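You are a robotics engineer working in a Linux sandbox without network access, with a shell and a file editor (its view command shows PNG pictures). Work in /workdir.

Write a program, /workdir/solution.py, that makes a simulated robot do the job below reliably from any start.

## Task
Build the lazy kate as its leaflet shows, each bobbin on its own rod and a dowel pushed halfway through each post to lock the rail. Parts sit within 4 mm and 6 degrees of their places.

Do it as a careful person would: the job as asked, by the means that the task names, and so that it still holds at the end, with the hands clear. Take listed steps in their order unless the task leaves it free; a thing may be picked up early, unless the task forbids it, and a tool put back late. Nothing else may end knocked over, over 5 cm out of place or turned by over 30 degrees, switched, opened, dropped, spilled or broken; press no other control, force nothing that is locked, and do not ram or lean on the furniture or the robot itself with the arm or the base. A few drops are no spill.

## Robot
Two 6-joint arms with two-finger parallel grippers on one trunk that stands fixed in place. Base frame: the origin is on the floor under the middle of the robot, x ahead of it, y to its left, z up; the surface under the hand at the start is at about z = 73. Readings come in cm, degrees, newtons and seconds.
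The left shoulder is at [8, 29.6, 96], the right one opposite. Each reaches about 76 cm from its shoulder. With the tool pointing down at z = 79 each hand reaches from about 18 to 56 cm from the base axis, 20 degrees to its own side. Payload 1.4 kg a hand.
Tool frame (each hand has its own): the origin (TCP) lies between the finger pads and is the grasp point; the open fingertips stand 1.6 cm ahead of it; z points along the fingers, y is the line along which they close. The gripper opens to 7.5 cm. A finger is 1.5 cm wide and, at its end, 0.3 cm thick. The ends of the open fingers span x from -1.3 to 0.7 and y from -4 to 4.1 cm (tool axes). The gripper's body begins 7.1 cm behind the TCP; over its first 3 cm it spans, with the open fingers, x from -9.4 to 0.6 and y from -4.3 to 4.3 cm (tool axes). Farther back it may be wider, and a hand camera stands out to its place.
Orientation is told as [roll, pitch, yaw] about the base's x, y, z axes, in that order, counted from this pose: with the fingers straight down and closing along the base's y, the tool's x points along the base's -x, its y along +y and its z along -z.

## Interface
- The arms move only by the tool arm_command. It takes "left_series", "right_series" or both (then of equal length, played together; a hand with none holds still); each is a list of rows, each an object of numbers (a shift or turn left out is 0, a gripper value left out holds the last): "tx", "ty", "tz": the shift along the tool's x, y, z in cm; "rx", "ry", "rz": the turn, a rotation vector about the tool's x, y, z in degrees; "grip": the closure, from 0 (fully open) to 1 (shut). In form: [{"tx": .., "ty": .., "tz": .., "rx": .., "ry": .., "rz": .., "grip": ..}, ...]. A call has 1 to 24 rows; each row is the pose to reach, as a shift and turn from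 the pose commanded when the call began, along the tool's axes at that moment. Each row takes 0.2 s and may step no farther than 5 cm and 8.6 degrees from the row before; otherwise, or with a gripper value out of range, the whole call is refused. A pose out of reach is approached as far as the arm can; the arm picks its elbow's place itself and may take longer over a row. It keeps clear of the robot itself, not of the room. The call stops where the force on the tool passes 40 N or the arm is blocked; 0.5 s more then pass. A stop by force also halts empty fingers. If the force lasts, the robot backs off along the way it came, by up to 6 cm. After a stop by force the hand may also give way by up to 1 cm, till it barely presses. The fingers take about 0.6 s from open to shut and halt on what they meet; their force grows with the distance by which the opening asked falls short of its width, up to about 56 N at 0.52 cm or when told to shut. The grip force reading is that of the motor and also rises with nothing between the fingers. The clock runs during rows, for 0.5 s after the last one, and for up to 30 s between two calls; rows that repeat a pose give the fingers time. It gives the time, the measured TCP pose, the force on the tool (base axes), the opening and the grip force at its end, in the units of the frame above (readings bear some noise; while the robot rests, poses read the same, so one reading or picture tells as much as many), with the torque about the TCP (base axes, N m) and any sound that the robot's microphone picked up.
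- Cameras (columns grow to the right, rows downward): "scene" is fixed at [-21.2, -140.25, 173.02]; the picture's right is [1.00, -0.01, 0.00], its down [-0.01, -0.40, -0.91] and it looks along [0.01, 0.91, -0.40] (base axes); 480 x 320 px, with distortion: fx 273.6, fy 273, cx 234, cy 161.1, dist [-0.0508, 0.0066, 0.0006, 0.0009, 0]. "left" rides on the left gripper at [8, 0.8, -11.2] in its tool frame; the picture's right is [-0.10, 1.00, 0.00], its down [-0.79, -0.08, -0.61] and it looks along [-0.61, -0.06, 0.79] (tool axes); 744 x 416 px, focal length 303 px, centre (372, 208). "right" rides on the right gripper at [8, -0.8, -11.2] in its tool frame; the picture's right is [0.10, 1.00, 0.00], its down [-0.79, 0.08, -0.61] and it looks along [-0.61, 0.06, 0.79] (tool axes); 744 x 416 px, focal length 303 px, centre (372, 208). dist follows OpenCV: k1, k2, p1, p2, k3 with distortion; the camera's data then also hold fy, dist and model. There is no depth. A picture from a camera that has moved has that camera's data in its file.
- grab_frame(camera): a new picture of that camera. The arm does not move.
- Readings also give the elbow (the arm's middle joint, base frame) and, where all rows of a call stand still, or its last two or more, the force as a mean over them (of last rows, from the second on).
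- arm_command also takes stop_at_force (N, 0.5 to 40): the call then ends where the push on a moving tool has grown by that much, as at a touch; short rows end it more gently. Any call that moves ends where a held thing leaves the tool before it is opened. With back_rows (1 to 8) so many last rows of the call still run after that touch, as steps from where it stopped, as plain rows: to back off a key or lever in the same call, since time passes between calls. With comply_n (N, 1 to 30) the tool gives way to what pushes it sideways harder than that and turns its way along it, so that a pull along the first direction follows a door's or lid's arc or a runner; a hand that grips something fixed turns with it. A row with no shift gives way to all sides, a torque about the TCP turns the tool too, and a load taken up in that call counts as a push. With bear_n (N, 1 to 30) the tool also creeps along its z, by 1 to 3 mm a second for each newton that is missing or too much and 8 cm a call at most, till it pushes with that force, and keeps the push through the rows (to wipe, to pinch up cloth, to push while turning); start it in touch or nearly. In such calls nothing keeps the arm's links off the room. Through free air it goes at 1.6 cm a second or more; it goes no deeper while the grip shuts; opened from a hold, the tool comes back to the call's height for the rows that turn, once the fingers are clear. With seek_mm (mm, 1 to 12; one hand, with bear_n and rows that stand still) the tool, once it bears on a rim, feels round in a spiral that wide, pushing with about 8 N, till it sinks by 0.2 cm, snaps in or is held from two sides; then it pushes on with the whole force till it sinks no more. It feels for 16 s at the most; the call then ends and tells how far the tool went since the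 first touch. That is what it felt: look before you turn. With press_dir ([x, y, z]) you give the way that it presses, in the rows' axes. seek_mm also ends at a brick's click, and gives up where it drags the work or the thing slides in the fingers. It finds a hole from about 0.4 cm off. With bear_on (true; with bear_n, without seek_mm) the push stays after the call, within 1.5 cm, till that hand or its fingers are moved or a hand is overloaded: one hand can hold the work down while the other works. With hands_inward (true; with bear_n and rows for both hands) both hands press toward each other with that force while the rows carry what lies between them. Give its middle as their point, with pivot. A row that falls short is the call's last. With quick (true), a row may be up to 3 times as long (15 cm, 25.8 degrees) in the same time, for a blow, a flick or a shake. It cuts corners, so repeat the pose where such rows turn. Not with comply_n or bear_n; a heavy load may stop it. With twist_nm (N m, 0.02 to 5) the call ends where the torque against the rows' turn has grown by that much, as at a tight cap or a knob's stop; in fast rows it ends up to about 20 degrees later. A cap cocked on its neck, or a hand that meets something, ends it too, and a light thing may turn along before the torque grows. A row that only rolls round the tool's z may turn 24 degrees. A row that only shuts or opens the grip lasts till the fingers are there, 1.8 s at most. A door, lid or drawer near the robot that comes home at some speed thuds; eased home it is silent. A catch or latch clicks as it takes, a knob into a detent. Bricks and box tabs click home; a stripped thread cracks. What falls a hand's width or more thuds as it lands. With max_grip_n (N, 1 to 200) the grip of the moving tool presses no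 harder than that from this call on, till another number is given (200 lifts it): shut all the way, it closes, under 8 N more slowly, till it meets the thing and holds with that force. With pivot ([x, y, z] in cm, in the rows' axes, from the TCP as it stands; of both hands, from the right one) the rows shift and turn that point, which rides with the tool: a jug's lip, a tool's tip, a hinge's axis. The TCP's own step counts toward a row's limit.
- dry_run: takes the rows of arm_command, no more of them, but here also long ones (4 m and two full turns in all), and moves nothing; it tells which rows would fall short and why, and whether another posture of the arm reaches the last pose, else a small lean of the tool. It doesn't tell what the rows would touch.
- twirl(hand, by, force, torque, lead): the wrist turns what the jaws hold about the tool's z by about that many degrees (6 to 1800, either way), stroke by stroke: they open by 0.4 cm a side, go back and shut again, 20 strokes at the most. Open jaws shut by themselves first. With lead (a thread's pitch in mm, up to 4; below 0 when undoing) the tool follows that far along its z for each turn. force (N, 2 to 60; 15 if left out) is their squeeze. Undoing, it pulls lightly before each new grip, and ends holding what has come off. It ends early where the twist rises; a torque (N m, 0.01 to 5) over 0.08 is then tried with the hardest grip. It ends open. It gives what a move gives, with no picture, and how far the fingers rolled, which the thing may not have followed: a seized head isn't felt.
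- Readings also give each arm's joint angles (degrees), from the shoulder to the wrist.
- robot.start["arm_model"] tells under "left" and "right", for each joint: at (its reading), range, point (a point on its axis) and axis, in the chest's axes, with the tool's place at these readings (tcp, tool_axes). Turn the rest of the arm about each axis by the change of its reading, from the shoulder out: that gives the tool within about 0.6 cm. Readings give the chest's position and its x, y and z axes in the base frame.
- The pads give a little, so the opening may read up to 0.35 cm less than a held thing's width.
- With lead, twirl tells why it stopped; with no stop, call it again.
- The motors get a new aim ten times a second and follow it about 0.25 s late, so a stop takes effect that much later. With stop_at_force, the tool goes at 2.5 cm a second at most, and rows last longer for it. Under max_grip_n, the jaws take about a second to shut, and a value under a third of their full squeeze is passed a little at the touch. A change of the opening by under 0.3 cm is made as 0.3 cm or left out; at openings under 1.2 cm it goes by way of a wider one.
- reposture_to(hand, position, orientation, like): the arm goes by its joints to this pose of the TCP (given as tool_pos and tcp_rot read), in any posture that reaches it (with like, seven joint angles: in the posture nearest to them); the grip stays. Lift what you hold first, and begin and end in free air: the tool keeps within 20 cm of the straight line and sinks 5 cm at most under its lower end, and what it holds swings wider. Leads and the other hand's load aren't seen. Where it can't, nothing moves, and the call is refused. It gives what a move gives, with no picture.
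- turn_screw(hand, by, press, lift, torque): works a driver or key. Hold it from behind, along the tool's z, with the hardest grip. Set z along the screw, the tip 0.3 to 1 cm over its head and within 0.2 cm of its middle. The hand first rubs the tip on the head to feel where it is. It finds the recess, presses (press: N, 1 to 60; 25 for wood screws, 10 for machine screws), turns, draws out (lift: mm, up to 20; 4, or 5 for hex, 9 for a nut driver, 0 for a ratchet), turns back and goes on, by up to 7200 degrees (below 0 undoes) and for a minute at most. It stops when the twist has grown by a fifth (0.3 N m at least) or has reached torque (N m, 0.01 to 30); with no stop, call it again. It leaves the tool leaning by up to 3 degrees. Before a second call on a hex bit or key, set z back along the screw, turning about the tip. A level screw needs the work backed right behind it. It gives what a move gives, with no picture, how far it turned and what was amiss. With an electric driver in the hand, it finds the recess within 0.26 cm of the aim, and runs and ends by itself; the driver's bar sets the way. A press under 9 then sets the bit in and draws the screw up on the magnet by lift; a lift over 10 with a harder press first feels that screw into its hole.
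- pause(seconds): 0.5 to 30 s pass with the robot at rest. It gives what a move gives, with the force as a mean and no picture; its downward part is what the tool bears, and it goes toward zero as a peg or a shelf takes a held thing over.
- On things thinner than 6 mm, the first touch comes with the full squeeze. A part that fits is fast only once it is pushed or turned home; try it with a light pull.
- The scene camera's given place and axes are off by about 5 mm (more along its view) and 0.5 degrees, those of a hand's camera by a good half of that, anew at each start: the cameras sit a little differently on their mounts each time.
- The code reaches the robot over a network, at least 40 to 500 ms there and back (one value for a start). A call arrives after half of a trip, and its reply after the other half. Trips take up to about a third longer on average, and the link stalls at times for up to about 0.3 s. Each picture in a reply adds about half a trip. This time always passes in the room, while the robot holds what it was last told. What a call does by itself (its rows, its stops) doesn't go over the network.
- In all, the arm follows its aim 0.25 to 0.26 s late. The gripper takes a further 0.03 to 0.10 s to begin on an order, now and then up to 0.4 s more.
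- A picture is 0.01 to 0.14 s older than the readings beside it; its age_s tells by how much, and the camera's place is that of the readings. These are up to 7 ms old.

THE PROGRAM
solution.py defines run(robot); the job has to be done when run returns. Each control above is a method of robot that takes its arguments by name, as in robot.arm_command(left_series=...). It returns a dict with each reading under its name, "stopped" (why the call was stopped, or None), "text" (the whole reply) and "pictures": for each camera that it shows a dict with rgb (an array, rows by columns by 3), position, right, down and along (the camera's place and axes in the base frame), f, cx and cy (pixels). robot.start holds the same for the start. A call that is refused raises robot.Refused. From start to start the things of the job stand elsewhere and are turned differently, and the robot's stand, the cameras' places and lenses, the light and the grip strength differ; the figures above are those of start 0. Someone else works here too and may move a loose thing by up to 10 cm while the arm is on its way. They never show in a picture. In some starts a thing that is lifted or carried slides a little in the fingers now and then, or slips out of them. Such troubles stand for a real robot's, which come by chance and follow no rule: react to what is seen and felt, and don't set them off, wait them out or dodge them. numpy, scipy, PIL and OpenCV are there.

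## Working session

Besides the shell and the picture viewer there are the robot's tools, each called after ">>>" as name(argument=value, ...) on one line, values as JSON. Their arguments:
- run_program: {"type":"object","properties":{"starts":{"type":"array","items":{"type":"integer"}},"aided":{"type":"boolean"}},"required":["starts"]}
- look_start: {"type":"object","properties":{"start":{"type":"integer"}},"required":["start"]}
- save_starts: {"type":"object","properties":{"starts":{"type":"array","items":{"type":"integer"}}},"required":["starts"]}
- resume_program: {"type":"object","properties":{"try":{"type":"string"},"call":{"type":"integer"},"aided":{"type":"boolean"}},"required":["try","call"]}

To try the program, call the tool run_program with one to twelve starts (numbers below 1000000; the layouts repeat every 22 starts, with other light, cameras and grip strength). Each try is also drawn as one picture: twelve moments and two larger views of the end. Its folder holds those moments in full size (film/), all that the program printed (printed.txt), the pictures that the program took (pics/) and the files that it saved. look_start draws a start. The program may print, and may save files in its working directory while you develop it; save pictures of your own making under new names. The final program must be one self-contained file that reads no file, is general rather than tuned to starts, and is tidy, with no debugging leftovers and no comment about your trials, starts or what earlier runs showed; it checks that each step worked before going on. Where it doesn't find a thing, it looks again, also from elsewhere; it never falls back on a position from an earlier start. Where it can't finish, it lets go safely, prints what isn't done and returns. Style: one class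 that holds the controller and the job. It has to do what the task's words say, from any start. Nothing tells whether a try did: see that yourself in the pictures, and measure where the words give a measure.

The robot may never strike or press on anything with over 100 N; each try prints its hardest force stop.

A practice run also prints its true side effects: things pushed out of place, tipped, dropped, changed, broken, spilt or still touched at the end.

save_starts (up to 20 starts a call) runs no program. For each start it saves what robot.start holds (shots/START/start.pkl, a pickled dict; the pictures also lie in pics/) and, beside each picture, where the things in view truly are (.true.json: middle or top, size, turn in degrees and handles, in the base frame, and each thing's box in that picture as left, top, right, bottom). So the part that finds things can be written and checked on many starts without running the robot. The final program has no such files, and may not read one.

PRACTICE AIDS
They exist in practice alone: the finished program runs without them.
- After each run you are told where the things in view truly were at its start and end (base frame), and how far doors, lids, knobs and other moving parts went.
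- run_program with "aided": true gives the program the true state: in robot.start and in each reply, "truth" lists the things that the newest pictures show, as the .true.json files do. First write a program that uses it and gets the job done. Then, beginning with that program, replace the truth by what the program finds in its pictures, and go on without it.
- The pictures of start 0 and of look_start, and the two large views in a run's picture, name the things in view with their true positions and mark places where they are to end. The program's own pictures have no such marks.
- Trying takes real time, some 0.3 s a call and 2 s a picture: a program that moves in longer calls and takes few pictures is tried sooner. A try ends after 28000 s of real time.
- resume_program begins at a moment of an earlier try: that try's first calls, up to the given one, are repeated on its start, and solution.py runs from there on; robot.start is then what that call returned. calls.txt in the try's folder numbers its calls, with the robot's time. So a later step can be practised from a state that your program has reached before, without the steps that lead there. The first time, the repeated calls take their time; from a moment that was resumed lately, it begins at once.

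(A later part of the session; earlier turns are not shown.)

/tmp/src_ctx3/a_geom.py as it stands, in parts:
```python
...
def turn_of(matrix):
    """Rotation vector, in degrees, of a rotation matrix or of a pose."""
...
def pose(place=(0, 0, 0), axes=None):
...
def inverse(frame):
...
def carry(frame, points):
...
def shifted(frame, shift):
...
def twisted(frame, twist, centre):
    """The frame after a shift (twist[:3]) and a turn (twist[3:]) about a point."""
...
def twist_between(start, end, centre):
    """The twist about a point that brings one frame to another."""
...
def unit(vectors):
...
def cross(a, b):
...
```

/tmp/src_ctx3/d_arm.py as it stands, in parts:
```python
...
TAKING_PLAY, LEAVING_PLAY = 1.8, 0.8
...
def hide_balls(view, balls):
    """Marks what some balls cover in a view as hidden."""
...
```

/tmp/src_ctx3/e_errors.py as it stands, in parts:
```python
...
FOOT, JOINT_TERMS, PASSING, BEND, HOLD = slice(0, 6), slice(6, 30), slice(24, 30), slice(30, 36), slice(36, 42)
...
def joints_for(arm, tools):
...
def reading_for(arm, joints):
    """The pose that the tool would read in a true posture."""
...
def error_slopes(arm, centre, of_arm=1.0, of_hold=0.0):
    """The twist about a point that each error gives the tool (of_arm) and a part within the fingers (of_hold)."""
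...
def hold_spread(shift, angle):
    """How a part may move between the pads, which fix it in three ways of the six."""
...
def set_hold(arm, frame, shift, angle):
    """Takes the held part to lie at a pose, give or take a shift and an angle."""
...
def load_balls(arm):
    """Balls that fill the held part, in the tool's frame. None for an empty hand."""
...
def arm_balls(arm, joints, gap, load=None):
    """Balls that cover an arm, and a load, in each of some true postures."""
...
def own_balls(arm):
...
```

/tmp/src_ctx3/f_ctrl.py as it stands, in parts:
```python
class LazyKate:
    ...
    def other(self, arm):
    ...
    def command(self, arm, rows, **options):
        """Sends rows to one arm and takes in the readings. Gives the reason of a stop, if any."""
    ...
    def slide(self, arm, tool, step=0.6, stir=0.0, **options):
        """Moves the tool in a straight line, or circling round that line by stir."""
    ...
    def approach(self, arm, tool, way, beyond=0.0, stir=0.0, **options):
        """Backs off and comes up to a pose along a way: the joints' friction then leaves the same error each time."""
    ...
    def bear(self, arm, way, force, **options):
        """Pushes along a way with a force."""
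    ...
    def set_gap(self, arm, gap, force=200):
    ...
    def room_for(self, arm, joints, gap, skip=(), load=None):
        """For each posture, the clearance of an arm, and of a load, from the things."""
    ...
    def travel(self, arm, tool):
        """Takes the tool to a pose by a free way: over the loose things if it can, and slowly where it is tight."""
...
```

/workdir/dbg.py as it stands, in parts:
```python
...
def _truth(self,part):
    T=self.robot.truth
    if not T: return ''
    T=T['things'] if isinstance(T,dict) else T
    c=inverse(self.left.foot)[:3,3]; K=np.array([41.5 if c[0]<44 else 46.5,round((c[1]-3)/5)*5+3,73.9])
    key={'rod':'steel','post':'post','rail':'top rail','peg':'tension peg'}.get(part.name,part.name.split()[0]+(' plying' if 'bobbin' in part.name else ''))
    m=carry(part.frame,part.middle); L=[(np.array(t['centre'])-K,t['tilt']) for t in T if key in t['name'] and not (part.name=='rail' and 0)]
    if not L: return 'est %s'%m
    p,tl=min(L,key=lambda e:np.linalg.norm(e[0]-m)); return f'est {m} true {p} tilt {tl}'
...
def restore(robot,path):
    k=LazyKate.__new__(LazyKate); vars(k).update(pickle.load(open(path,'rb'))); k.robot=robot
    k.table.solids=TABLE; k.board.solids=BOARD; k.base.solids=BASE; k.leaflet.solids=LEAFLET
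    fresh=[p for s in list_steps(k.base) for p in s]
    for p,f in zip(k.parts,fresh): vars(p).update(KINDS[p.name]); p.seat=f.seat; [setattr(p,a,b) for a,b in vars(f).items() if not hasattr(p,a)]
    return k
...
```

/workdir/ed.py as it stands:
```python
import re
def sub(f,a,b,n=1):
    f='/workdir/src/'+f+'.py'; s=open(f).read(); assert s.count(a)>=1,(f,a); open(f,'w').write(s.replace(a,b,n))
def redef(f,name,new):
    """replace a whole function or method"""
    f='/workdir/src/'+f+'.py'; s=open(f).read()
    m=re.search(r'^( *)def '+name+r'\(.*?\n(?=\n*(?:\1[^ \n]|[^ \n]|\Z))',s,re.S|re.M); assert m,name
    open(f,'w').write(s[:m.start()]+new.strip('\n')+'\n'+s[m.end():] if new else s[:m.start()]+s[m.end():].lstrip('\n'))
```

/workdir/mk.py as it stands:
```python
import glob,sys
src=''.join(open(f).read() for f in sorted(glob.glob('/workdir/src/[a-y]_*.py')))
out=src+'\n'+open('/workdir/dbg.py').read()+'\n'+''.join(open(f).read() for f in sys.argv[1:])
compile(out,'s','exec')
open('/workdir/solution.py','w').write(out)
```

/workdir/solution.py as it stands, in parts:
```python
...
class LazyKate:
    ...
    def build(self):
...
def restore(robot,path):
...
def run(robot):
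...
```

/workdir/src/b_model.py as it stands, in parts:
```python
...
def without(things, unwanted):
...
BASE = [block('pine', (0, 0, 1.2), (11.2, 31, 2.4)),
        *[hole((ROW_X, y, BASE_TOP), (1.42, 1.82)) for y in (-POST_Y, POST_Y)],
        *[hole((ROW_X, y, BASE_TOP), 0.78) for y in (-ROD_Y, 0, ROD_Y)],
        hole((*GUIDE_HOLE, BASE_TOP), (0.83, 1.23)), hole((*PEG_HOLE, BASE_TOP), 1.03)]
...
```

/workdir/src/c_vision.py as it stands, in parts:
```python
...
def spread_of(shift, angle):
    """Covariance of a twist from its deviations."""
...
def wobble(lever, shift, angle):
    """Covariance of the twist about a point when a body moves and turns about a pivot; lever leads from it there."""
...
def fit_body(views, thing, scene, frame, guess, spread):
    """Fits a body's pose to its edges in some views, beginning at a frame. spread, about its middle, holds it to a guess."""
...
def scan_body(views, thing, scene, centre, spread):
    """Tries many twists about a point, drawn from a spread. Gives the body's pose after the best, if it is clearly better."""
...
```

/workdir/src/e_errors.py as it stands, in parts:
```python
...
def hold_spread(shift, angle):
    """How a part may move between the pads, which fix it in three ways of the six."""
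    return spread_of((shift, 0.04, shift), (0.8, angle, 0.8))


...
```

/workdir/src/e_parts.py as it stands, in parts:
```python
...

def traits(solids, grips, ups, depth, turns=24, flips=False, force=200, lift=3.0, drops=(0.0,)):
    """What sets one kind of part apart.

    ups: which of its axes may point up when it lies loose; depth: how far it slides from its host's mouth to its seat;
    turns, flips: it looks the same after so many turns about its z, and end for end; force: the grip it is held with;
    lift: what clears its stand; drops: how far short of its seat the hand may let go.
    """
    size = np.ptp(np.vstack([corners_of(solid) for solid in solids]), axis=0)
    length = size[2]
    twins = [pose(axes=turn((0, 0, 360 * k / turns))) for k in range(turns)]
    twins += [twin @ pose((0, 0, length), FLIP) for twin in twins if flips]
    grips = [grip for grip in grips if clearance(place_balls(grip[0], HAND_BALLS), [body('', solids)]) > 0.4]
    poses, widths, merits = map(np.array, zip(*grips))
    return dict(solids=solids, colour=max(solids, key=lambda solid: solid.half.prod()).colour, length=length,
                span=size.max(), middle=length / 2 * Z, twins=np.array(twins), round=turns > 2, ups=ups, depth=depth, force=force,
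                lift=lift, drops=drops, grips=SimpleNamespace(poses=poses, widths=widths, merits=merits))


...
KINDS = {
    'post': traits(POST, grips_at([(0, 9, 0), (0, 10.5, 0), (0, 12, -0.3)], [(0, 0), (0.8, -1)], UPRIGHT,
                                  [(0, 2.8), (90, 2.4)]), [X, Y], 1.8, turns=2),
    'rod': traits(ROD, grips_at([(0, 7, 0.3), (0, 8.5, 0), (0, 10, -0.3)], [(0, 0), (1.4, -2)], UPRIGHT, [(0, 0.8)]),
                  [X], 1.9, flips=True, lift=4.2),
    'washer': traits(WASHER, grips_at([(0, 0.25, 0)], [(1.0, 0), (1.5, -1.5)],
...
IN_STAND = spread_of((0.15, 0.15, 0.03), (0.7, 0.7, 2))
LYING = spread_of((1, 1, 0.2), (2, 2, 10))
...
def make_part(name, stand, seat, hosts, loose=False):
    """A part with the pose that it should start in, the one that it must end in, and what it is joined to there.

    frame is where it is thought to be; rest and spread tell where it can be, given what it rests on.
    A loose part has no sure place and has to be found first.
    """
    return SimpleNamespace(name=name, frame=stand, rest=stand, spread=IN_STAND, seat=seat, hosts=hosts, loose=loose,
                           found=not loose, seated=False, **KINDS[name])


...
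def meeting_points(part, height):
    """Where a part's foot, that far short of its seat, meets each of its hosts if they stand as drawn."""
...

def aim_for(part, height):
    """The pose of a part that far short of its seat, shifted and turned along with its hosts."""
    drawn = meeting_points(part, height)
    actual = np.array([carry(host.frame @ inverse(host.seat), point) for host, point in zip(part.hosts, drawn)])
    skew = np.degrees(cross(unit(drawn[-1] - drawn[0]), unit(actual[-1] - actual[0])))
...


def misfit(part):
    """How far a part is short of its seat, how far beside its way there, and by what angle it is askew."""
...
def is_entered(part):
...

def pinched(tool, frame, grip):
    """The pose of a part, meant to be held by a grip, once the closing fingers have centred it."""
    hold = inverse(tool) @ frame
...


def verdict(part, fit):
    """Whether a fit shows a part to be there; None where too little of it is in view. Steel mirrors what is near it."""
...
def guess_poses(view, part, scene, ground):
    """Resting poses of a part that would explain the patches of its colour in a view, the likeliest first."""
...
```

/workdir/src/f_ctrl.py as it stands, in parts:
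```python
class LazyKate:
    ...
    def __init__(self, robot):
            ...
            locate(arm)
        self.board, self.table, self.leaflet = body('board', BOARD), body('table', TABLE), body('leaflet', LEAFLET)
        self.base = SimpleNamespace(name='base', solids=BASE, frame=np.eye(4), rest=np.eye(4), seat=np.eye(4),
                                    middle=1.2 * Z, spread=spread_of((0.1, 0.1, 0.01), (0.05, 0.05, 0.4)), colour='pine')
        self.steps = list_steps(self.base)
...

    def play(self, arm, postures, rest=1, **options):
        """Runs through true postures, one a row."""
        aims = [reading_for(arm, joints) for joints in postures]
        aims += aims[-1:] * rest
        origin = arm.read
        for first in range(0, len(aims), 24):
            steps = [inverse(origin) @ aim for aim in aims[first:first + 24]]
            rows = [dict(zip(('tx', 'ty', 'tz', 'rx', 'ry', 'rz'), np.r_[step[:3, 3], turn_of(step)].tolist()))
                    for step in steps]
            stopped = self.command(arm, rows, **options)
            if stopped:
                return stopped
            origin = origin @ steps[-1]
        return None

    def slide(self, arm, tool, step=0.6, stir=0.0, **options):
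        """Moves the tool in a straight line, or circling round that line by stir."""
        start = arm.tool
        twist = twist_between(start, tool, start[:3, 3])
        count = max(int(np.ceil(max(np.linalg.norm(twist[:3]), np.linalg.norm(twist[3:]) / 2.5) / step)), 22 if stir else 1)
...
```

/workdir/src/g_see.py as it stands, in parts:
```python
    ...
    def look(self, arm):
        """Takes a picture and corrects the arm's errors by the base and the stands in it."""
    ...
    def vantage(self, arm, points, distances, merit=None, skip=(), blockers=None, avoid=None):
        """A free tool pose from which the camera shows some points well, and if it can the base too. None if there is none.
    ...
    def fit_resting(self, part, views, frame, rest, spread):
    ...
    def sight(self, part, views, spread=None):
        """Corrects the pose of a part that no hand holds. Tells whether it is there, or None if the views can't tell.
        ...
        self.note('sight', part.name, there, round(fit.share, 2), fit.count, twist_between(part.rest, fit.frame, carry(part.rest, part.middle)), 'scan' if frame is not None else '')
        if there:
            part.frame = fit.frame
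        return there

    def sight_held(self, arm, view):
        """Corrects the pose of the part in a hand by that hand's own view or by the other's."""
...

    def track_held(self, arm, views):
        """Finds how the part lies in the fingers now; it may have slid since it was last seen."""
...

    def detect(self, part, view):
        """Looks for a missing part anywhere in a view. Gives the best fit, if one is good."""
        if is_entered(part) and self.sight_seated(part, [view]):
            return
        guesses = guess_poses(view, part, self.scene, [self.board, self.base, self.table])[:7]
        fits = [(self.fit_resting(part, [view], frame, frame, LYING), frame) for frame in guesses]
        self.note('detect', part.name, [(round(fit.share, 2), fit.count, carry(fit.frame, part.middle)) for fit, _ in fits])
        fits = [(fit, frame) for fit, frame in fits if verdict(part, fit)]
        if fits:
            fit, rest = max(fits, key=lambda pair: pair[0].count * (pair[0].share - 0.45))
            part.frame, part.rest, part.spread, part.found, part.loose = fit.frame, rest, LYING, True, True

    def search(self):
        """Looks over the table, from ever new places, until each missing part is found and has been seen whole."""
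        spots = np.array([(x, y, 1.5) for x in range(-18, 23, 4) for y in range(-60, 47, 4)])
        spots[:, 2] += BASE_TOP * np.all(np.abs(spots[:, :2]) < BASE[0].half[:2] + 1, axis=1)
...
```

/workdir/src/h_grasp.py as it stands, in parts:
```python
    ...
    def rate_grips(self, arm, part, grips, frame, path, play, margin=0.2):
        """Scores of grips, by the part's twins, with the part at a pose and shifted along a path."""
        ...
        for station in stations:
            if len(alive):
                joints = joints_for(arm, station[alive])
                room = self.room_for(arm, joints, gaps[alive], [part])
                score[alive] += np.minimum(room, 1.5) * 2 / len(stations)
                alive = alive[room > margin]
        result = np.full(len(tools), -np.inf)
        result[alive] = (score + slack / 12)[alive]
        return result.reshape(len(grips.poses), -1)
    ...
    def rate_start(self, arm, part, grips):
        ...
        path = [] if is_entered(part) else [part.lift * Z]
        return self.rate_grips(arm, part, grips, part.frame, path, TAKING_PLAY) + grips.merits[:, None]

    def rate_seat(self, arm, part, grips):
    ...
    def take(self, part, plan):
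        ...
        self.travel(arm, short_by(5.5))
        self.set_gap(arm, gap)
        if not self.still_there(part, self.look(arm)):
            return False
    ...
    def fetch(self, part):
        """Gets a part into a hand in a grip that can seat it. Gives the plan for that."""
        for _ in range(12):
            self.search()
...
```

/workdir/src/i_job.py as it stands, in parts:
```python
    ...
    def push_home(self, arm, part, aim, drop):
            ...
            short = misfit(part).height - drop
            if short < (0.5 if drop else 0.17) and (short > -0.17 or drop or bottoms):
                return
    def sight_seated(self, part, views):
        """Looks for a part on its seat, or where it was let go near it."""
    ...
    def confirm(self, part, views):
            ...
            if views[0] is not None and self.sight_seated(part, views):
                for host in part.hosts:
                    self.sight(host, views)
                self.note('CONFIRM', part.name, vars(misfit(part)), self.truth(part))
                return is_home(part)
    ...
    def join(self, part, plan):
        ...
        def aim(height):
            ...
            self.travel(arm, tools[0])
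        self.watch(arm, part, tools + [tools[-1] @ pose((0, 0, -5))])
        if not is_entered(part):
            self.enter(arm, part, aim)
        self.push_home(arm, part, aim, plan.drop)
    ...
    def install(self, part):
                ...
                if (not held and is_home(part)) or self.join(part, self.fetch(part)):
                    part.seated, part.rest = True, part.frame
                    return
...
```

View /workdir/v/m1.png

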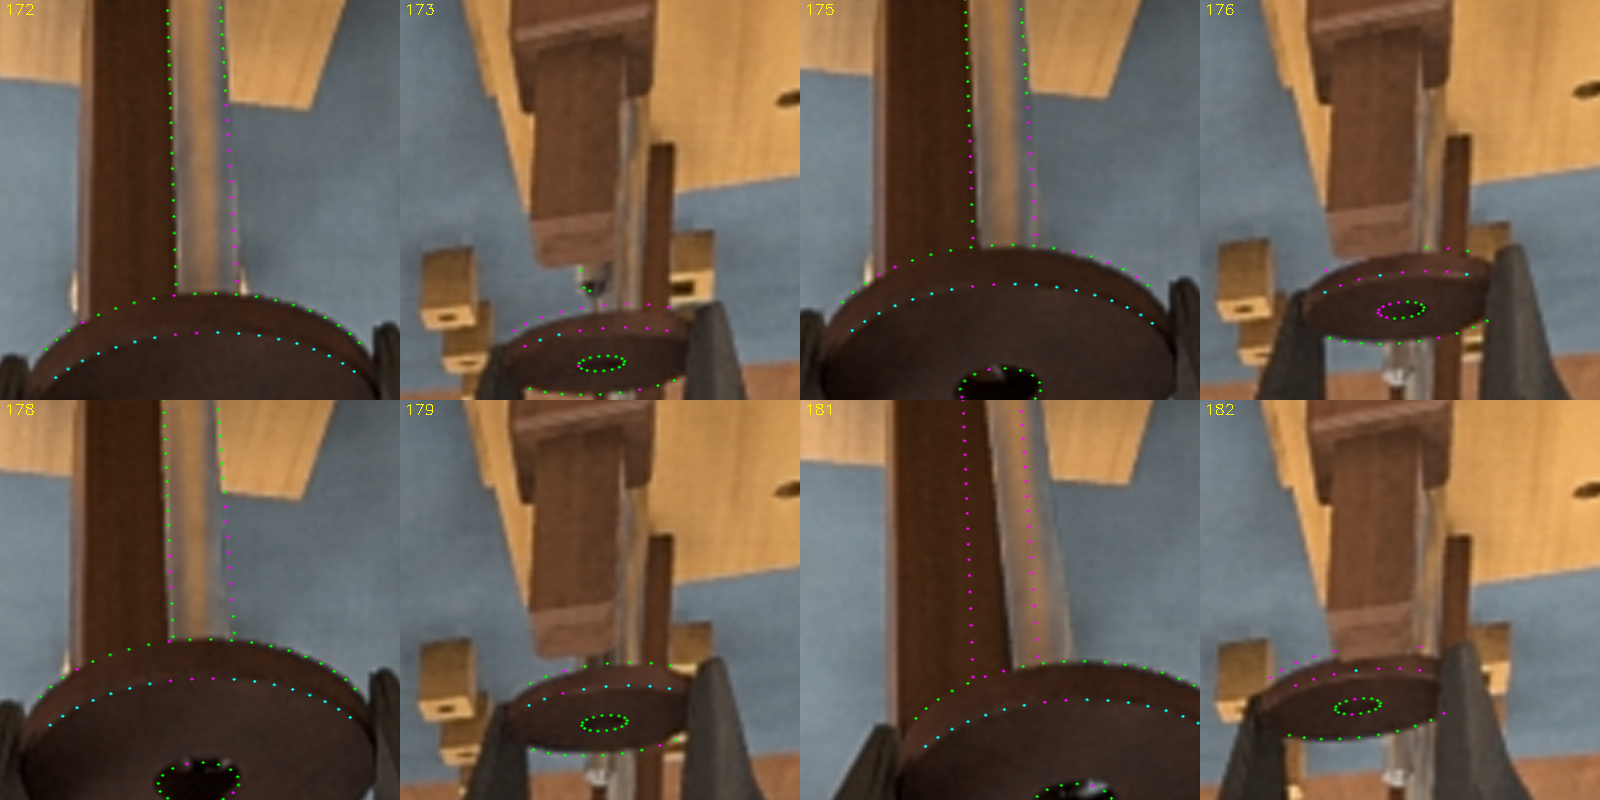

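View /workdir/v/m.png

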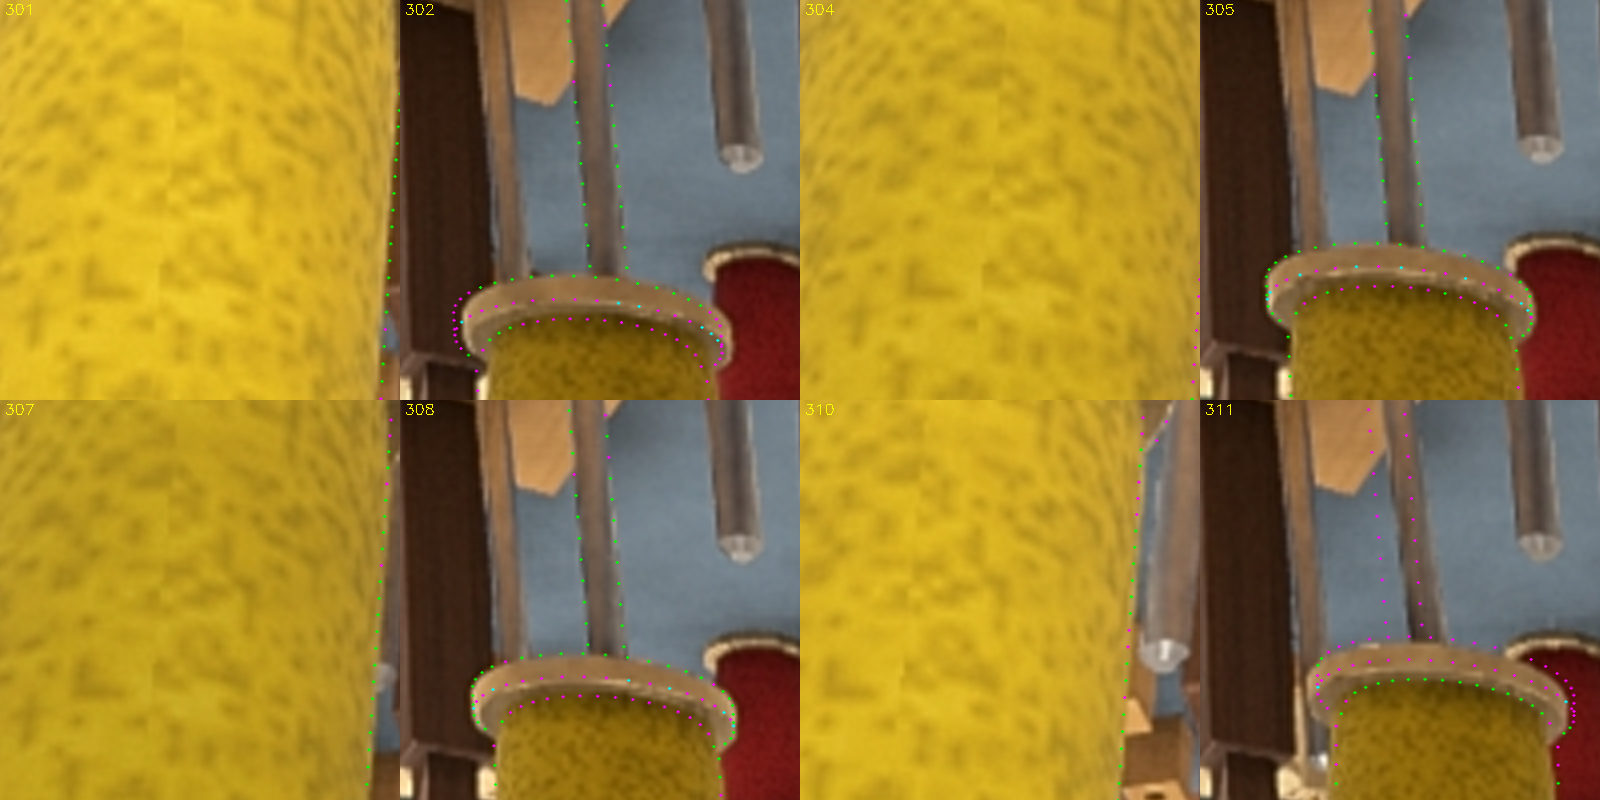

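```bash
cd /workdir && python - <<'E'
from ed import *
# --- play: subdivide long steps
redef('f_ctrl','play','''
    def play(self, arm, postures, rest=1, **options):
        """Runs through true postures, one a row, or more rows where a step is too long for one."""
        aims = [arm.read]
        for joints in postures:
            start, end = aims[-1], reading_for(arm, joints)
            twist = twist_between(start, end, start[:3, 3])
            count = int(max(np.linalg.norm(twist[:3]) / 4.5, np.linalg.norm(twist[3:]) / 8)) + 1
            aims += [twisted(start, twist * (k + 1) / count, start[:3, 3]) for k in range(count)]
        aims += aims[-1:] * rest
        for first in range(0, len(aims) - 1, 24):
            steps = [inverse(aims[first]) @ aim for aim in aims[first + 1:first + 25]]
            rows = [dict(zip(('tx', 'ty', 'tz', 'rx', 'ry', 'rz'), np.r_[step[:3, 3], turn_of(step)].tolist()))
                    for step in steps]
            stopped = self.command(arm, rows, **options)
            if stopped:
                return stopped
        return None
''')
# --- detection: prefer the guess that needs no tilting
redef('g_see','detect','''
    def detect(self, part, view):
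        """Looks for a missing part anywhere in a view, and takes the best fit if it is good."""
        if is_entered(part) and self.sight_seated(part, [view]):
            return
        best = 0.0
        for guess in guess_poses(view, part, self.scene, [self.board, self.base, self.table])[:7]:
            fit = self.fit_resting(part, [view], guess, guess, LYING)
            twist = twist_between(guess, fit.frame, carry(guess, part.middle))
            score = fit.count * (fit.share - 0.55) - 1.5 * np.linalg.norm(twist[3:5])
            self.note('detect', part.name, round(fit.share, 2), fit.count, round(score, 1), carry(fit.frame, part.middle), twist[3:])
            if verdict(part, fit) and score > best:
                best, part.frame, part.spread, part.found, part.loose = score, fit.frame, LYING, True, True
                part.rest = twisted(guess, twist * (1, 1, 0, 0, 0, 1), carry(guess, part.middle))
''')
redef('g_see','track_held','''
    def track_held(self, arm, views, jolt=1.0):
        """Finds how the part lies in the fingers now. jolt tells how much it may have slid since it was last seen."""
        part, to_kit = arm.part, np.kron(np.eye(2), arm.tool[:3, :3])
        arm.spread[HOLD, HOLD] += jolt ** 2 * hold_spread(0.12, 1.5)

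        def support(frame):
            slopes = error_slopes(arm, carry(frame, part.middle), 0.0, 1.0)
            fit = fit_body(views, part, self.scene, frame, frame, slopes @ arm.spread @ slopes.T + spread_of(0.06, 0.3))
            return fit.count * (fit.share - 0.3), fit

        best, fit = support(part.frame)
        for shift, angle in ((0.6, 6), (1.0, 20), (2.0, 12), (0.6, 40)):
            frame = scan_body(views, part, self.scene, arm.tool[:3, 3], to_kit @ hold_spread(shift, angle) @ to_kit.T)
            score, trial = (0.0, None) if frame is None else support(frame)
            if score > max(best, 0) * 1.25 + 6 and verdict(part, trial):
                self.note('SLID', twist_between(arm.hold, inverse(arm.tool) @ trial.frame, np.zeros(3)), round(best), round(score))
                best, fit = score, trial
                set_hold(arm, fit.frame, 0.3, 3)
            if verdict(part, fit) and fit.share > (0.45 if part.colour == 'steel' else 0.7):
                break
        return True in [self.sight_held(arm, view) for view in views]
''')
sub('e_errors','''    """How a part may move between the pads, which fix it in three ways of the six."""
    return spread_of((shift, 0.04, shift), (0.8, angle, 0.8))''','''    """How a part may move between the pads, which nearly fix it in three ways of the six."""
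    return spread_of((shift, 0.04, shift), (1.0, angle, 1.0))''')
# --- sight keeps its certainty
sub('g_see',"""        if there:
            part.frame = fit.frame
        return there

    def sight_held""","""        if there:
            part.frame, part.doubt = fit.frame, fit.spread
        return there

    def sight_held""")
sub('e_parts',"rest=stand, spread=IN_STAND, seat=seat, hosts=hosts, loose=loose,\n                           found=not loose, seated=False, **KINDS[name])","rest=stand, spread=IN_STAND, doubt=IN_STAND, seat=seat, hosts=hosts,\n                           loose=loose, found=not loose, seated=False, failures=[], **KINDS[name])")
sub('e_parts',"frame is where it is thought to be; rest and spread tell where it can be, given what it rests on.\n    A loose part has no sure place and has to be found first.","frame and doubt tell where it was last seen; rest and spread where it can be, given what it rests on.\n    A loose part has no sure place and has to be found first. failures lists the grips that did not work.")
# --- grips: closed fingers must be clear too, failed grips count less
sub('h_grasp',"""        result = np.full(len(tools), -np.inf)
""","""        if len(alive):
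            shut = grips.widths.repeat(len(part.twins))[alive]
            alive = alive[self.room_for(arm, joints_for(arm, tools[alive]), shut, [part]) > margin / 2]
        result = np.full(len(tools), -np.inf)
""")
sub('h_grasp',"""        return self.rate_grips(arm, part, grips, part.frame, path, TAKING_PLAY) + grips.merits[:, None]
""","""        scores = self.rate_grips(arm, part, grips, part.frame, path, TAKING_PLAY) + grips.merits[:, None]
        tools = part.frame @ part.twins @ grips.poses[:, None]
        for failed in part.failures:
            scores -= 0.8 * np.exp(-(np.linalg.norm((tools - failed) * (3, 3, 3, 1), axis=(2, 3)) / 2) ** 2)
        return scores
""")
sub('h_grasp',"""            self.set_gap(arm, gap)
        self.slide(arm, arm.tool @ pose((0, 0, -4)), 0.8)""","""            part.failures.append(arm.tool)
            self.set_gap(arm, gap)
        self.slide(arm, arm.tool @ pose((0, 0, -4)), 0.8)""")
sub('h_grasp',"for _ in range(12):","for _ in range(10):")
# --- seated parts
sub('e_parts',"def pinched(","""def settle(part):
    \"\"\"From now on a part is taken to rest on its seat, with the lean that its fit allows.\"\"\"
    twins = part.seat @ part.twins
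    part.rest = twins[np.argmax(np.trace((inverse(part.frame) @ twins)[:, :3, :3], axis1=1, axis2=2))]
    lever = carry(part.rest, part.middle) - carry(part.seat, Z)
    part.spread = wobble(lever, (0.06, 0.06, 0.01), (part.lean, part.lean, 1.0))
    part.frame, part.seated = shifted(part.frame, (0, 0, carry(part.rest - part.frame, part.middle)[2])), True


def pinched(""")
sub('e_parts',"lift=3.0, drops=(0.0,)):","lift=3.0, drops=(0.0,), lean=1.0):")
sub('e_parts',"drops: how far short of its seat the hand may let go.","drops: how far short of its seat the hand may let go; lean: its play when seated.")
sub('e_parts',"lift=lift, drops=drops, grips","lift=lift, drops=drops, lean=lean, grips")
sub('e_parts',"flips=True, lift=4.2)","flips=True, lift=4.2, lean=2.0)")
sub('i_job',"part.seated, part.rest = True, part.frame","settle(part)")
redef('i_job','watch','''
    def watch(self, arm, part, tools, seen_along):
        """Puts the other hand's camera where it sees the joint across a line of sight while this arm goes through some poses."""
        witness, joints, way = self.other(arm), joints_for(arm, np.array(tools)), part.seat[:3, 2]
        rises = (0.1, 1, 3) if part.hosts[0] is self.base or part.name == 'dowel' else (0.3, 2, -2, -4, -6)
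        points = [mouth + way * rise for mouth in meeting_points(part, part.depth) for rise in rises]

        def crossing(rays):
            return 5 * np.linalg.norm(cross(unit(cross(rays, way)), unit(cross(seen_along, way))), axis=1)

        tool = self.vantage(witness, points, (22, 26, 31, 36), crossing, [part] + without(part.hosts, [self.base]),
                            arm_balls(arm, joints, arm.gap + 1).reshape(-1, 4),
                            arm_balls(arm, joints, arm.gap + 1, load_balls(arm)).reshape(-1, 4))
        if tool is not None:
            self.travel(witness, tool)
''')
redef('i_job','observe','''
    def sight_hosts(self, part, views):
        for host in part.hosts:
            self.sight(host, views, None if host is self.base else wobble(host.middle, 0.05, (2.5, 2.5, 0.5)))

    def observe(self, arm, jolt=1.0, earlier=()):
        """Updates the held part and its hosts by both cameras. Earlier views, if the hosts have not moved since, help."""
        views = [self.look(arm), self.look(self.other(arm))]
        self.track_held(arm, views, jolt)
        self.sight_hosts(arm.part, views + list(earlier))
        self.note('OFF', vars(misfit(arm.part)), self.truth(arm.part), '| host', self.truth(arm.part.hosts[0]), 'doubt %.3f' % mouth_doubt(arm.part))
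        return views

    def study(self, arm, part, tools):
        """Views the hosts from more sides while it is unsure where their mouths are. Gives the views that were added."""
        earlier = []
        for _ in range(3):
            views = self.observe(arm, 0.3 if earlier else 1.0, earlier)
            if mouth_doubt(part) < 0.045:
                break
            hide_balls(views[1], own_balls(arm))
            earlier.append(views[1])
            self.watch(arm, part, tools, part.seat[:3, 3] - views[1].frame[:3, 3])
        return earlier
''')
redef('i_job','enter','''
    def enter(self, arm, part, aim, tools):
        """Lines the held part up with its hosts and starts it in."""
        way = -part.seat[:3, 2]
        for attempt in range(6):
            self.approach(arm, aim(part.depth + 1.8), way, stop_at_force=15)
            earlier = self.study(arm, part, tools)
            for _ in range(5):
                self.approach(arm, aim(part.depth + 0.55), way, stop_at_force=15)
                self.observe(arm, 0.2, earlier)
                error = cross(aim(part.depth + 0.55)[:3, 3] - arm.tool[:3, 3], way)
                self.note('ERR', error)
                if np.linalg.norm(error) < 0.12:
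                    break
            stir = 0.2 if part.name == 'dowel' or attempt > 2 else 0.0
            self.approach(arm, aim(part.depth), way, 1.0, stir, stop_at_force=12)
            self.observe(arm)
            if not is_entered(part) and part.hosts[0] is self.base:
                self.bear(arm, way, 12, seek_mm=4)
                self.observe(arm)
            if is_entered(part):
                return
        self.slide(arm, aim(part.depth + 2))
        raise RuntimeError(f'the {part.name} does not go in')
''')
sub('i_job',"if short < (0.5 if drop else 0.17) and","if short < (1.0 if drop else 0.17) and")
sub('i_job',"""                for host in part.hosts:
                    self.sight(host, views)
                self.note('CONFIRM'""","""                self.sight_hosts(part, views)
                self.note('CONFIRM'""")
sub('i_job',"""        self.watch(arm, part, tools + [tools[-1] @ pose((0, 0, -5))])
        if not is_entered(part):
            self.enter(arm, part, aim)""","""        tools.append(tools[-1] @ pose((0, 0, -5)))
        self.watch(arm, part, tools, meeting_points(part, part.depth).mean(0) - (tools[0] @ arm.camera)[:3, 3])
        if not is_entered(part):
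            self.enter(arm, part, aim, tools)""")
sub('e_parts',"def aim_for(",'''def mouth_doubt(part):
    """How unsure it is where a part's hosts stand, across its way in."""
    doubts = []
    for host, mouth in zip(part.hosts, meeting_points(part, part.depth)):
        lever = mouth - carry(host.frame, host.middle)
        slopes = part.seat[:3, :2].T @ np.hstack([np.eye(3), np.radians(cross(np.eye(3), lever)).T])
        doubts.append(np.sqrt(np.linalg.eigvalsh(slopes @ host.doubt @ slopes.T).max()))
    return max(doubts)


def aim_for(''')
sub('f_ctrl',"""        self.base = SimpleNamespace(name='base', solids=BASE, frame=np.eye(4), rest=np.eye(4), seat=np.eye(4),
                                    middle=1.2 * Z, spread=spread_of((0.1, 0.1, 0.01), (0.05, 0.05, 0.4)), colour='pine')""","""        self.base = SimpleNamespace(name='base', solids=BASE, colour='pine', middle=1.2 * Z, frame=np.eye(4), rest=np.eye(4),
                                    seat=np.eye(4), spread=IN_FENCE, doubt=IN_FENCE)""")
sub('e_parts',"LYING = ","IN_FENCE = spread_of((0.1, 0.1, 0.01), (0.05, 0.05, 0.4))\nLYING = ")
s=open('dbg.py').read()
s=s.replace("""key={'rod':'steel',""","""key={'base':'kate base','rod':'steel',""")
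s=s.replace("    fresh=[p for","    k.base.doubt=IN_FENCE\n    fresh=[p for")
open('dbg.py','w').write(s)
E
python t7.py 0 9| grep -E "dowel|washer|=="; grep -n "STEP" runs/020_start0/notes.txt; sed -n 156,161p runs/020_start0/calls.txt; cat runs/020_start0/calls.txt | head -8
```

```text
== 0 [46.5  8.  73.9]
  washer: l 6.6 d6 [tilt 25 head 0 > tilt 25 head -75] (0.2s)
  washer: l 7.1 d3 [tilt 45 head 60 > tilt 45 head -15] (0.2s)
  washer: l 6.5 d5 [tilt 15 head 30 > tilt 15 head -75] (0.2s)
  dowel: r 6.9 d2.0 [tilt 29 head 29 > tilt 29 head 29] r 8.6 d0.0 [tilt 35 head 0 > tilt 35 head 0] (0.2s)
  dowel: l 6.8 d2.0 [tilt 33 head -62 > tilt 15 head -0] l 9.0 d0.0 [tilt 35 head -0 > tilt 35 head -0] (0.2s)
== 9 [41.5  3.  73.9]
  washer: l 6.4 d6 [tilt 25 head 30 > tilt 25 head -75] (0.2s)
  washer: l 7.0 d5 [tilt 15 head 15 > tilt 15 head -30] (0.2s)
  washer: l 6.9 d5 [tilt 15 head 30 > tilt 15 head -75] (0.2s)
  dowel: r 6.2 d2.0 [tilt 0 head 0 > tilt 30 head 90] r 8.7 d0.0 [tilt 35 head 0 > tilt 35 head -0] (0.2s)
  dowel: l 4.9 d2.0 [tilt 45 head -90 > tilt 30 head -90] l 8.8 d0.0 [tilt 35 head 0 > tilt 35 head -0] (0.2s)
11:[6] STEP post ck_6.pkl t=8.2 cpu=2
106:[46] STEP post ck_46.pkl t=85.1 cpu=12
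173:[73] STEP rod ck_73.pkl t=125.9 cpu=16
240:[101] STEP rod ck_101.pkl t=169.1 cpu=19
309:[128] STEP rod ck_128.pkl t=207.9 cpu=22
385:[158] STEP washer ck_158.pkl t=251.7 cpu=26
552:[225] STEP washer ck_225.pkl t=358.2 cpu=34
628:[256] STEP washer ck_256.pkl t=408.0 cpu=38
706:[285] STEP yellow bobbin ck_285.pkl t=451.1 cpu=41
1005:[406] STEP blue bobbin ck_406.pkl t=642.8 cpu=53
1069:[434] STEP red bobbin ck_434.pkl t=684.5 cpu=55
1133:[462] STEP rail ck_462.pkl t=729.8 cpu=57
1374:[548] STEP dowel ck_548.pkl t=850.0 cpu=67
156 251.7 s arm_command
157 251.9 s grab_frame
158 252.3 s grab_frame
159 256.3 s arm_command
160 257.4 s arm_command
161 257.5 s grab_frame
1 1.9 s arm_command
2 4.4 s arm_command
3 5.7 s arm_command
4 5.8 s grab_frame
5 8.2 s arm_command
6 8.3 s grab_frame
7 11.1 s arm_command
8 11.2 s grab_frame
```

```bash
cd /workdir && cat > res.py <<'E'
# res.py RUN CALL : builds solution.py that resumes from that checkpoint
import sys,glob,subprocess
d=glob.glob(f'/workdir/runs/{sys.argv[1]}*')[0]
open('/tmp/xr.py','w').write(f'''
def main(robot):
    k=restore(robot,'{d}/ck_{sys.argv[2]}.pkl'); robot.n={sys.argv[2]}
    for p in k.parts:
        if p.seated: settle(p)
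    {sys.argv[3] if len(sys.argv)>3 else 'k.build()'}
''')
subprocess.run(['python','/workdir/mk.py','/tmp/xr.py'])
E
python res.py 020 548
cat > lg <<'E'
#!/bin/bash
grep -E "STEP|PLAN|CONFIRM|TROUBLE|SLID|GRIP F|ERR|OFF|miss|Traceback|Error|STOP${2:+|$2}" /workdir/runs/$1*/notes.txt | cut -c1-${W:-210}
E
chmod +x lg
```

```text
(no output)
```

>>> resume_program(try="020_start0", call=548, aided=true)

```text
start 0: the program ran to its end; ended at 956 s after 63 calls; force stops 0; side effects: none; picture: runs/021_start0/film.png
truly, at the start (base frame, cm): steel bobbin rod middle [56.5, 45.0, 81.4], turned -90.0 degrees; leather brake washer middle [36.5, 46.0, 74.9], turned -90.0 degrees; red plying bobbin middle [66.3, -20.8, 78.9], turned -77.0 degrees; steel bobbin rod middle [56.5, 38.5, 81.4], turned -90.0 degrees; leather brake washer middle [36.5, 38.5, 74.9], turned -90.0 degrees; yellow plying bobbin middle [59.4, -11.7, 78.9], turned 57.0 degrees; steel bobbin rod middle [56.5, 32.0, 81.4], turned -90.0 degrees; leather brake washer middle [36.5, 31.0, 74.9], turned -90.0 degrees; blue plying bobbin middle [50.0, -17.8, 78.9], turned 162.0 degrees; end post middle [46.5, 43.0, 82.3], turned -90.0 degrees; locking dowel middle [34.0, -16.0, 75.4], turned -90.0 degrees; end post middle [46.5, 34.0, 82.3], turned -90.0 degrees; locking dowel middle [34.0, -22.0, 75.4], turned -90.0 degrees; top rail middle [32.5, 8.0, 75.3], turned -90.0 degrees; wooden yarn guide middle [56.5, -29.0, 78.3], turned -90.0 degrees; black tension peg middle [44.3, -31.5, 76.2], turned 7.0 degrees
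truly, at the end (base frame, cm): steel bobbin rod middle [48.3, 15.2, 82.1], turned -88.0 degrees; leather brake washer middle [47.8, 15.0, 76.8], turned 169.0 degrees; red plying bobbin middle [66.3, -20.8, 78.9], turned -77.0 degrees; steel bobbin rod middle [48.2, 8.0, 82.2], turned -123.0 degrees; leather brake washer middle [49.9, 6.5, 76.7], turned -176.0 degrees; yellow plying bobbin middle [48.2, 8.0, 82.0], turned 67.0 degrees; steel bobbin rod middle [48.5, 0.7, 82.1], turned -123.0 degrees; leather brake washer middle [50.3, 0.3, 76.7], turned 46.0 degrees; blue plying bobbin middle [58.1, 1.8, 76.6], turned 46.0 degrees; end post middle [48.1, 20.8, 83.0], turned -89.0 degrees; locking dowel middle [49.7, -4.8, 89.3], turned -89.0 degrees; end post middle [48.4, -4.8, 83.0], turned -89.0 degrees; locking dowel middle [34.0, -22.0, 75.4], turned -90.0 degrees; top rail middle [52.5, 5.0, 78.2], turned -100.0 degrees; wooden yarn guide middle [56.5, -29.0, 78.3], turned -90.0 degrees; black tension peg middle [44.3, -31.5, 76.2], turned 7.0 degrees
Stopped because no hand can get at the dowel. Not fitted: dowel, dowel, peg, guide
calls 611 real 136 cpu 9
```

```bash
cd /workdir && ls && wc -l src/*.py && ./lg 021 | tail -60
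```

```text
ba.py
base0.py
cams.pkl
crop.py
dbg.py
dev.py
ed.py
kin0.py
lg
lib0.py
mk.py
mont.py
off.py
offlib.py
pics
res.py
rough.py
runs
shots
show.py
solution.py
src
start0
t1.py
t10.py
t11.py
t2.py
t3.py
t4.py
t5.py
t6.py
t7.py
t8.py
t9.py
tab.py
v
x1.py
x2.py
x3.py
x4.py
x5.py
x6.py
x7.py
xlib.py
xlib2.py
    71 src/a_geom.py
    93 src/b_model.py
   321 src/c_vision.py
   245 src/d_arm.py
   133 src/e_errors.py
   258 src/e_parts.py
   183 src/f_ctrl.py
   230 src/g_see.py
   180 src/h_grasp.py
   173 src/i_job.py
  1887 total
[548] STEP dowel ck_548.pkl t=0 cpu=1
[548] PLAN dowel right 6.7 grip [1.35 0.   3.96] toolz [ 0.26  0.   -0.97] drop 2.0 stop None
[554] miss [0.05 0.   0.01]
[557] PLAN dowel right 3.6 grip [1.3  0.01 3.98] toolz [ 0.25 -0.01 -0.97] drop 2.0 stop None
[563] OFF height=5.53 aside=0.24 angle=0.92 est [ -4.23 -12.36  15.32] true [ -4.2 -12.4  15.3] tilt 10 | host est [  1.26 -12.64   8.73] true [  1.2 -12.8   8.8] tilt 0 doubt 0.041
[566] OFF height=4.54 aside=0.05 angle=0.37 est [ -3.2  -12.5   15.38] true [ -3.2 -12.5  15.4] tilt 10 | host est [  1.27 -12.57   8.72] true [  1.2 -12.8   8.8] tilt 0 doubt 0.041
[566] ERR [ 0.   -0.04  0.01]
[570] OFF height=2.89 aside=0.30 angle=0.09 est [ -1.49 -12.57  15.33] true [ -1.5 -12.6  15.3] tilt 10 | host est [  1.32 -12.43   8.71] true [  1.3 -12.8   8.8] tilt 1 doubt 0.046
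[573] OFF height=1.86 aside=0.08 angle=0.09 est [ -0.6  -12.21  15.33] true [ -0.6 -12.3  15.3] tilt 10 | host est [  1.26 -12.55   8.73] true [  1.3 -12.6   8.8] tilt 2 doubt 0.041
[577] CONFIRM dowel height=1.92 aside=0.31 angle=3.31 est [ -0.66 -12.47  15.07] true [ -0.7 -12.7  15.1] tilt 5
[577] PLAN dowel right 8.9 grip [0.79 0.21 5.98] toolz [ 0.47  0.   -0.88] drop 0.0 stop None
[583] miss [-0.13  0.07  0.03]
[585] PLAN dowel right 4.2 grip [0.69 0.19 6.08] toolz [ 0.43 -0.03 -0.9 ] drop 0.0 stop None
[589] OFF height=2.16 aside=0.08 angle=0.38 est [  0.22 -12.71  15.29] true [  0.5 -12.7  15.3] tilt 2 | host est [  1.85 -12.78   8.74] true [  1.9 -12.8   8.9] tilt 5 doubt 0.022
[592] OFF height=1.67 aside=0.29 angle=0.65 est [  1.38 -12.73  15.34] true [  1.5 -12.7  15.4] tilt 1 | host est [  2.21 -12.78   8.71] true [  2.2 -12.8   9. ] tilt 7 doubt 0.029
[595] OFF height=1.13 aside=0.54 angle=0.59 est [  2.33 -12.58  15.42] true [  2.4 -12.6  15.4] tilt 1 | host est [  2.44 -12.69   8.7 ] true [  2.5 -12.7   9.1] tilt 9 doubt 0.030
[598] OFF height=0.61 aside=0.54 angle=1.80 est [  3.16 -12.36  15.34] true [  3.2 -12.4  15.5] tilt 2 | host est [  2.68 -12.58   8.74] true [  2.7 -12.6   9.1] tilt 11 doubt 0.033
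[601] OFF height=-3.36 aside=1.16 angle=7.54 est [  7.13 -12.06  15.79] true [  7.1 -12.   15.6] tilt 15 | host est [  2.68 -12.58   8.74] true [  4.7 -12.4   9.6] tilt 24 doubt 0.033
[609] CONFIRM dowel height=-1.15 aside=0.77 angle=2.19 est [  3.62 -12.68  14.44] true [  3.2 -12.8  15.4] tilt 8
[609] TROUBLE no hand can get at the dowel
[609] TROUBLE no hand can get at the dowel
[609] TROUBLE no hand can get at the dowel
[609] TROUBLE no hand can get at the dowel
[609] TROUBLE no hand can get at the dowel
[609] TROUBLE no hand can get at the dowel
```

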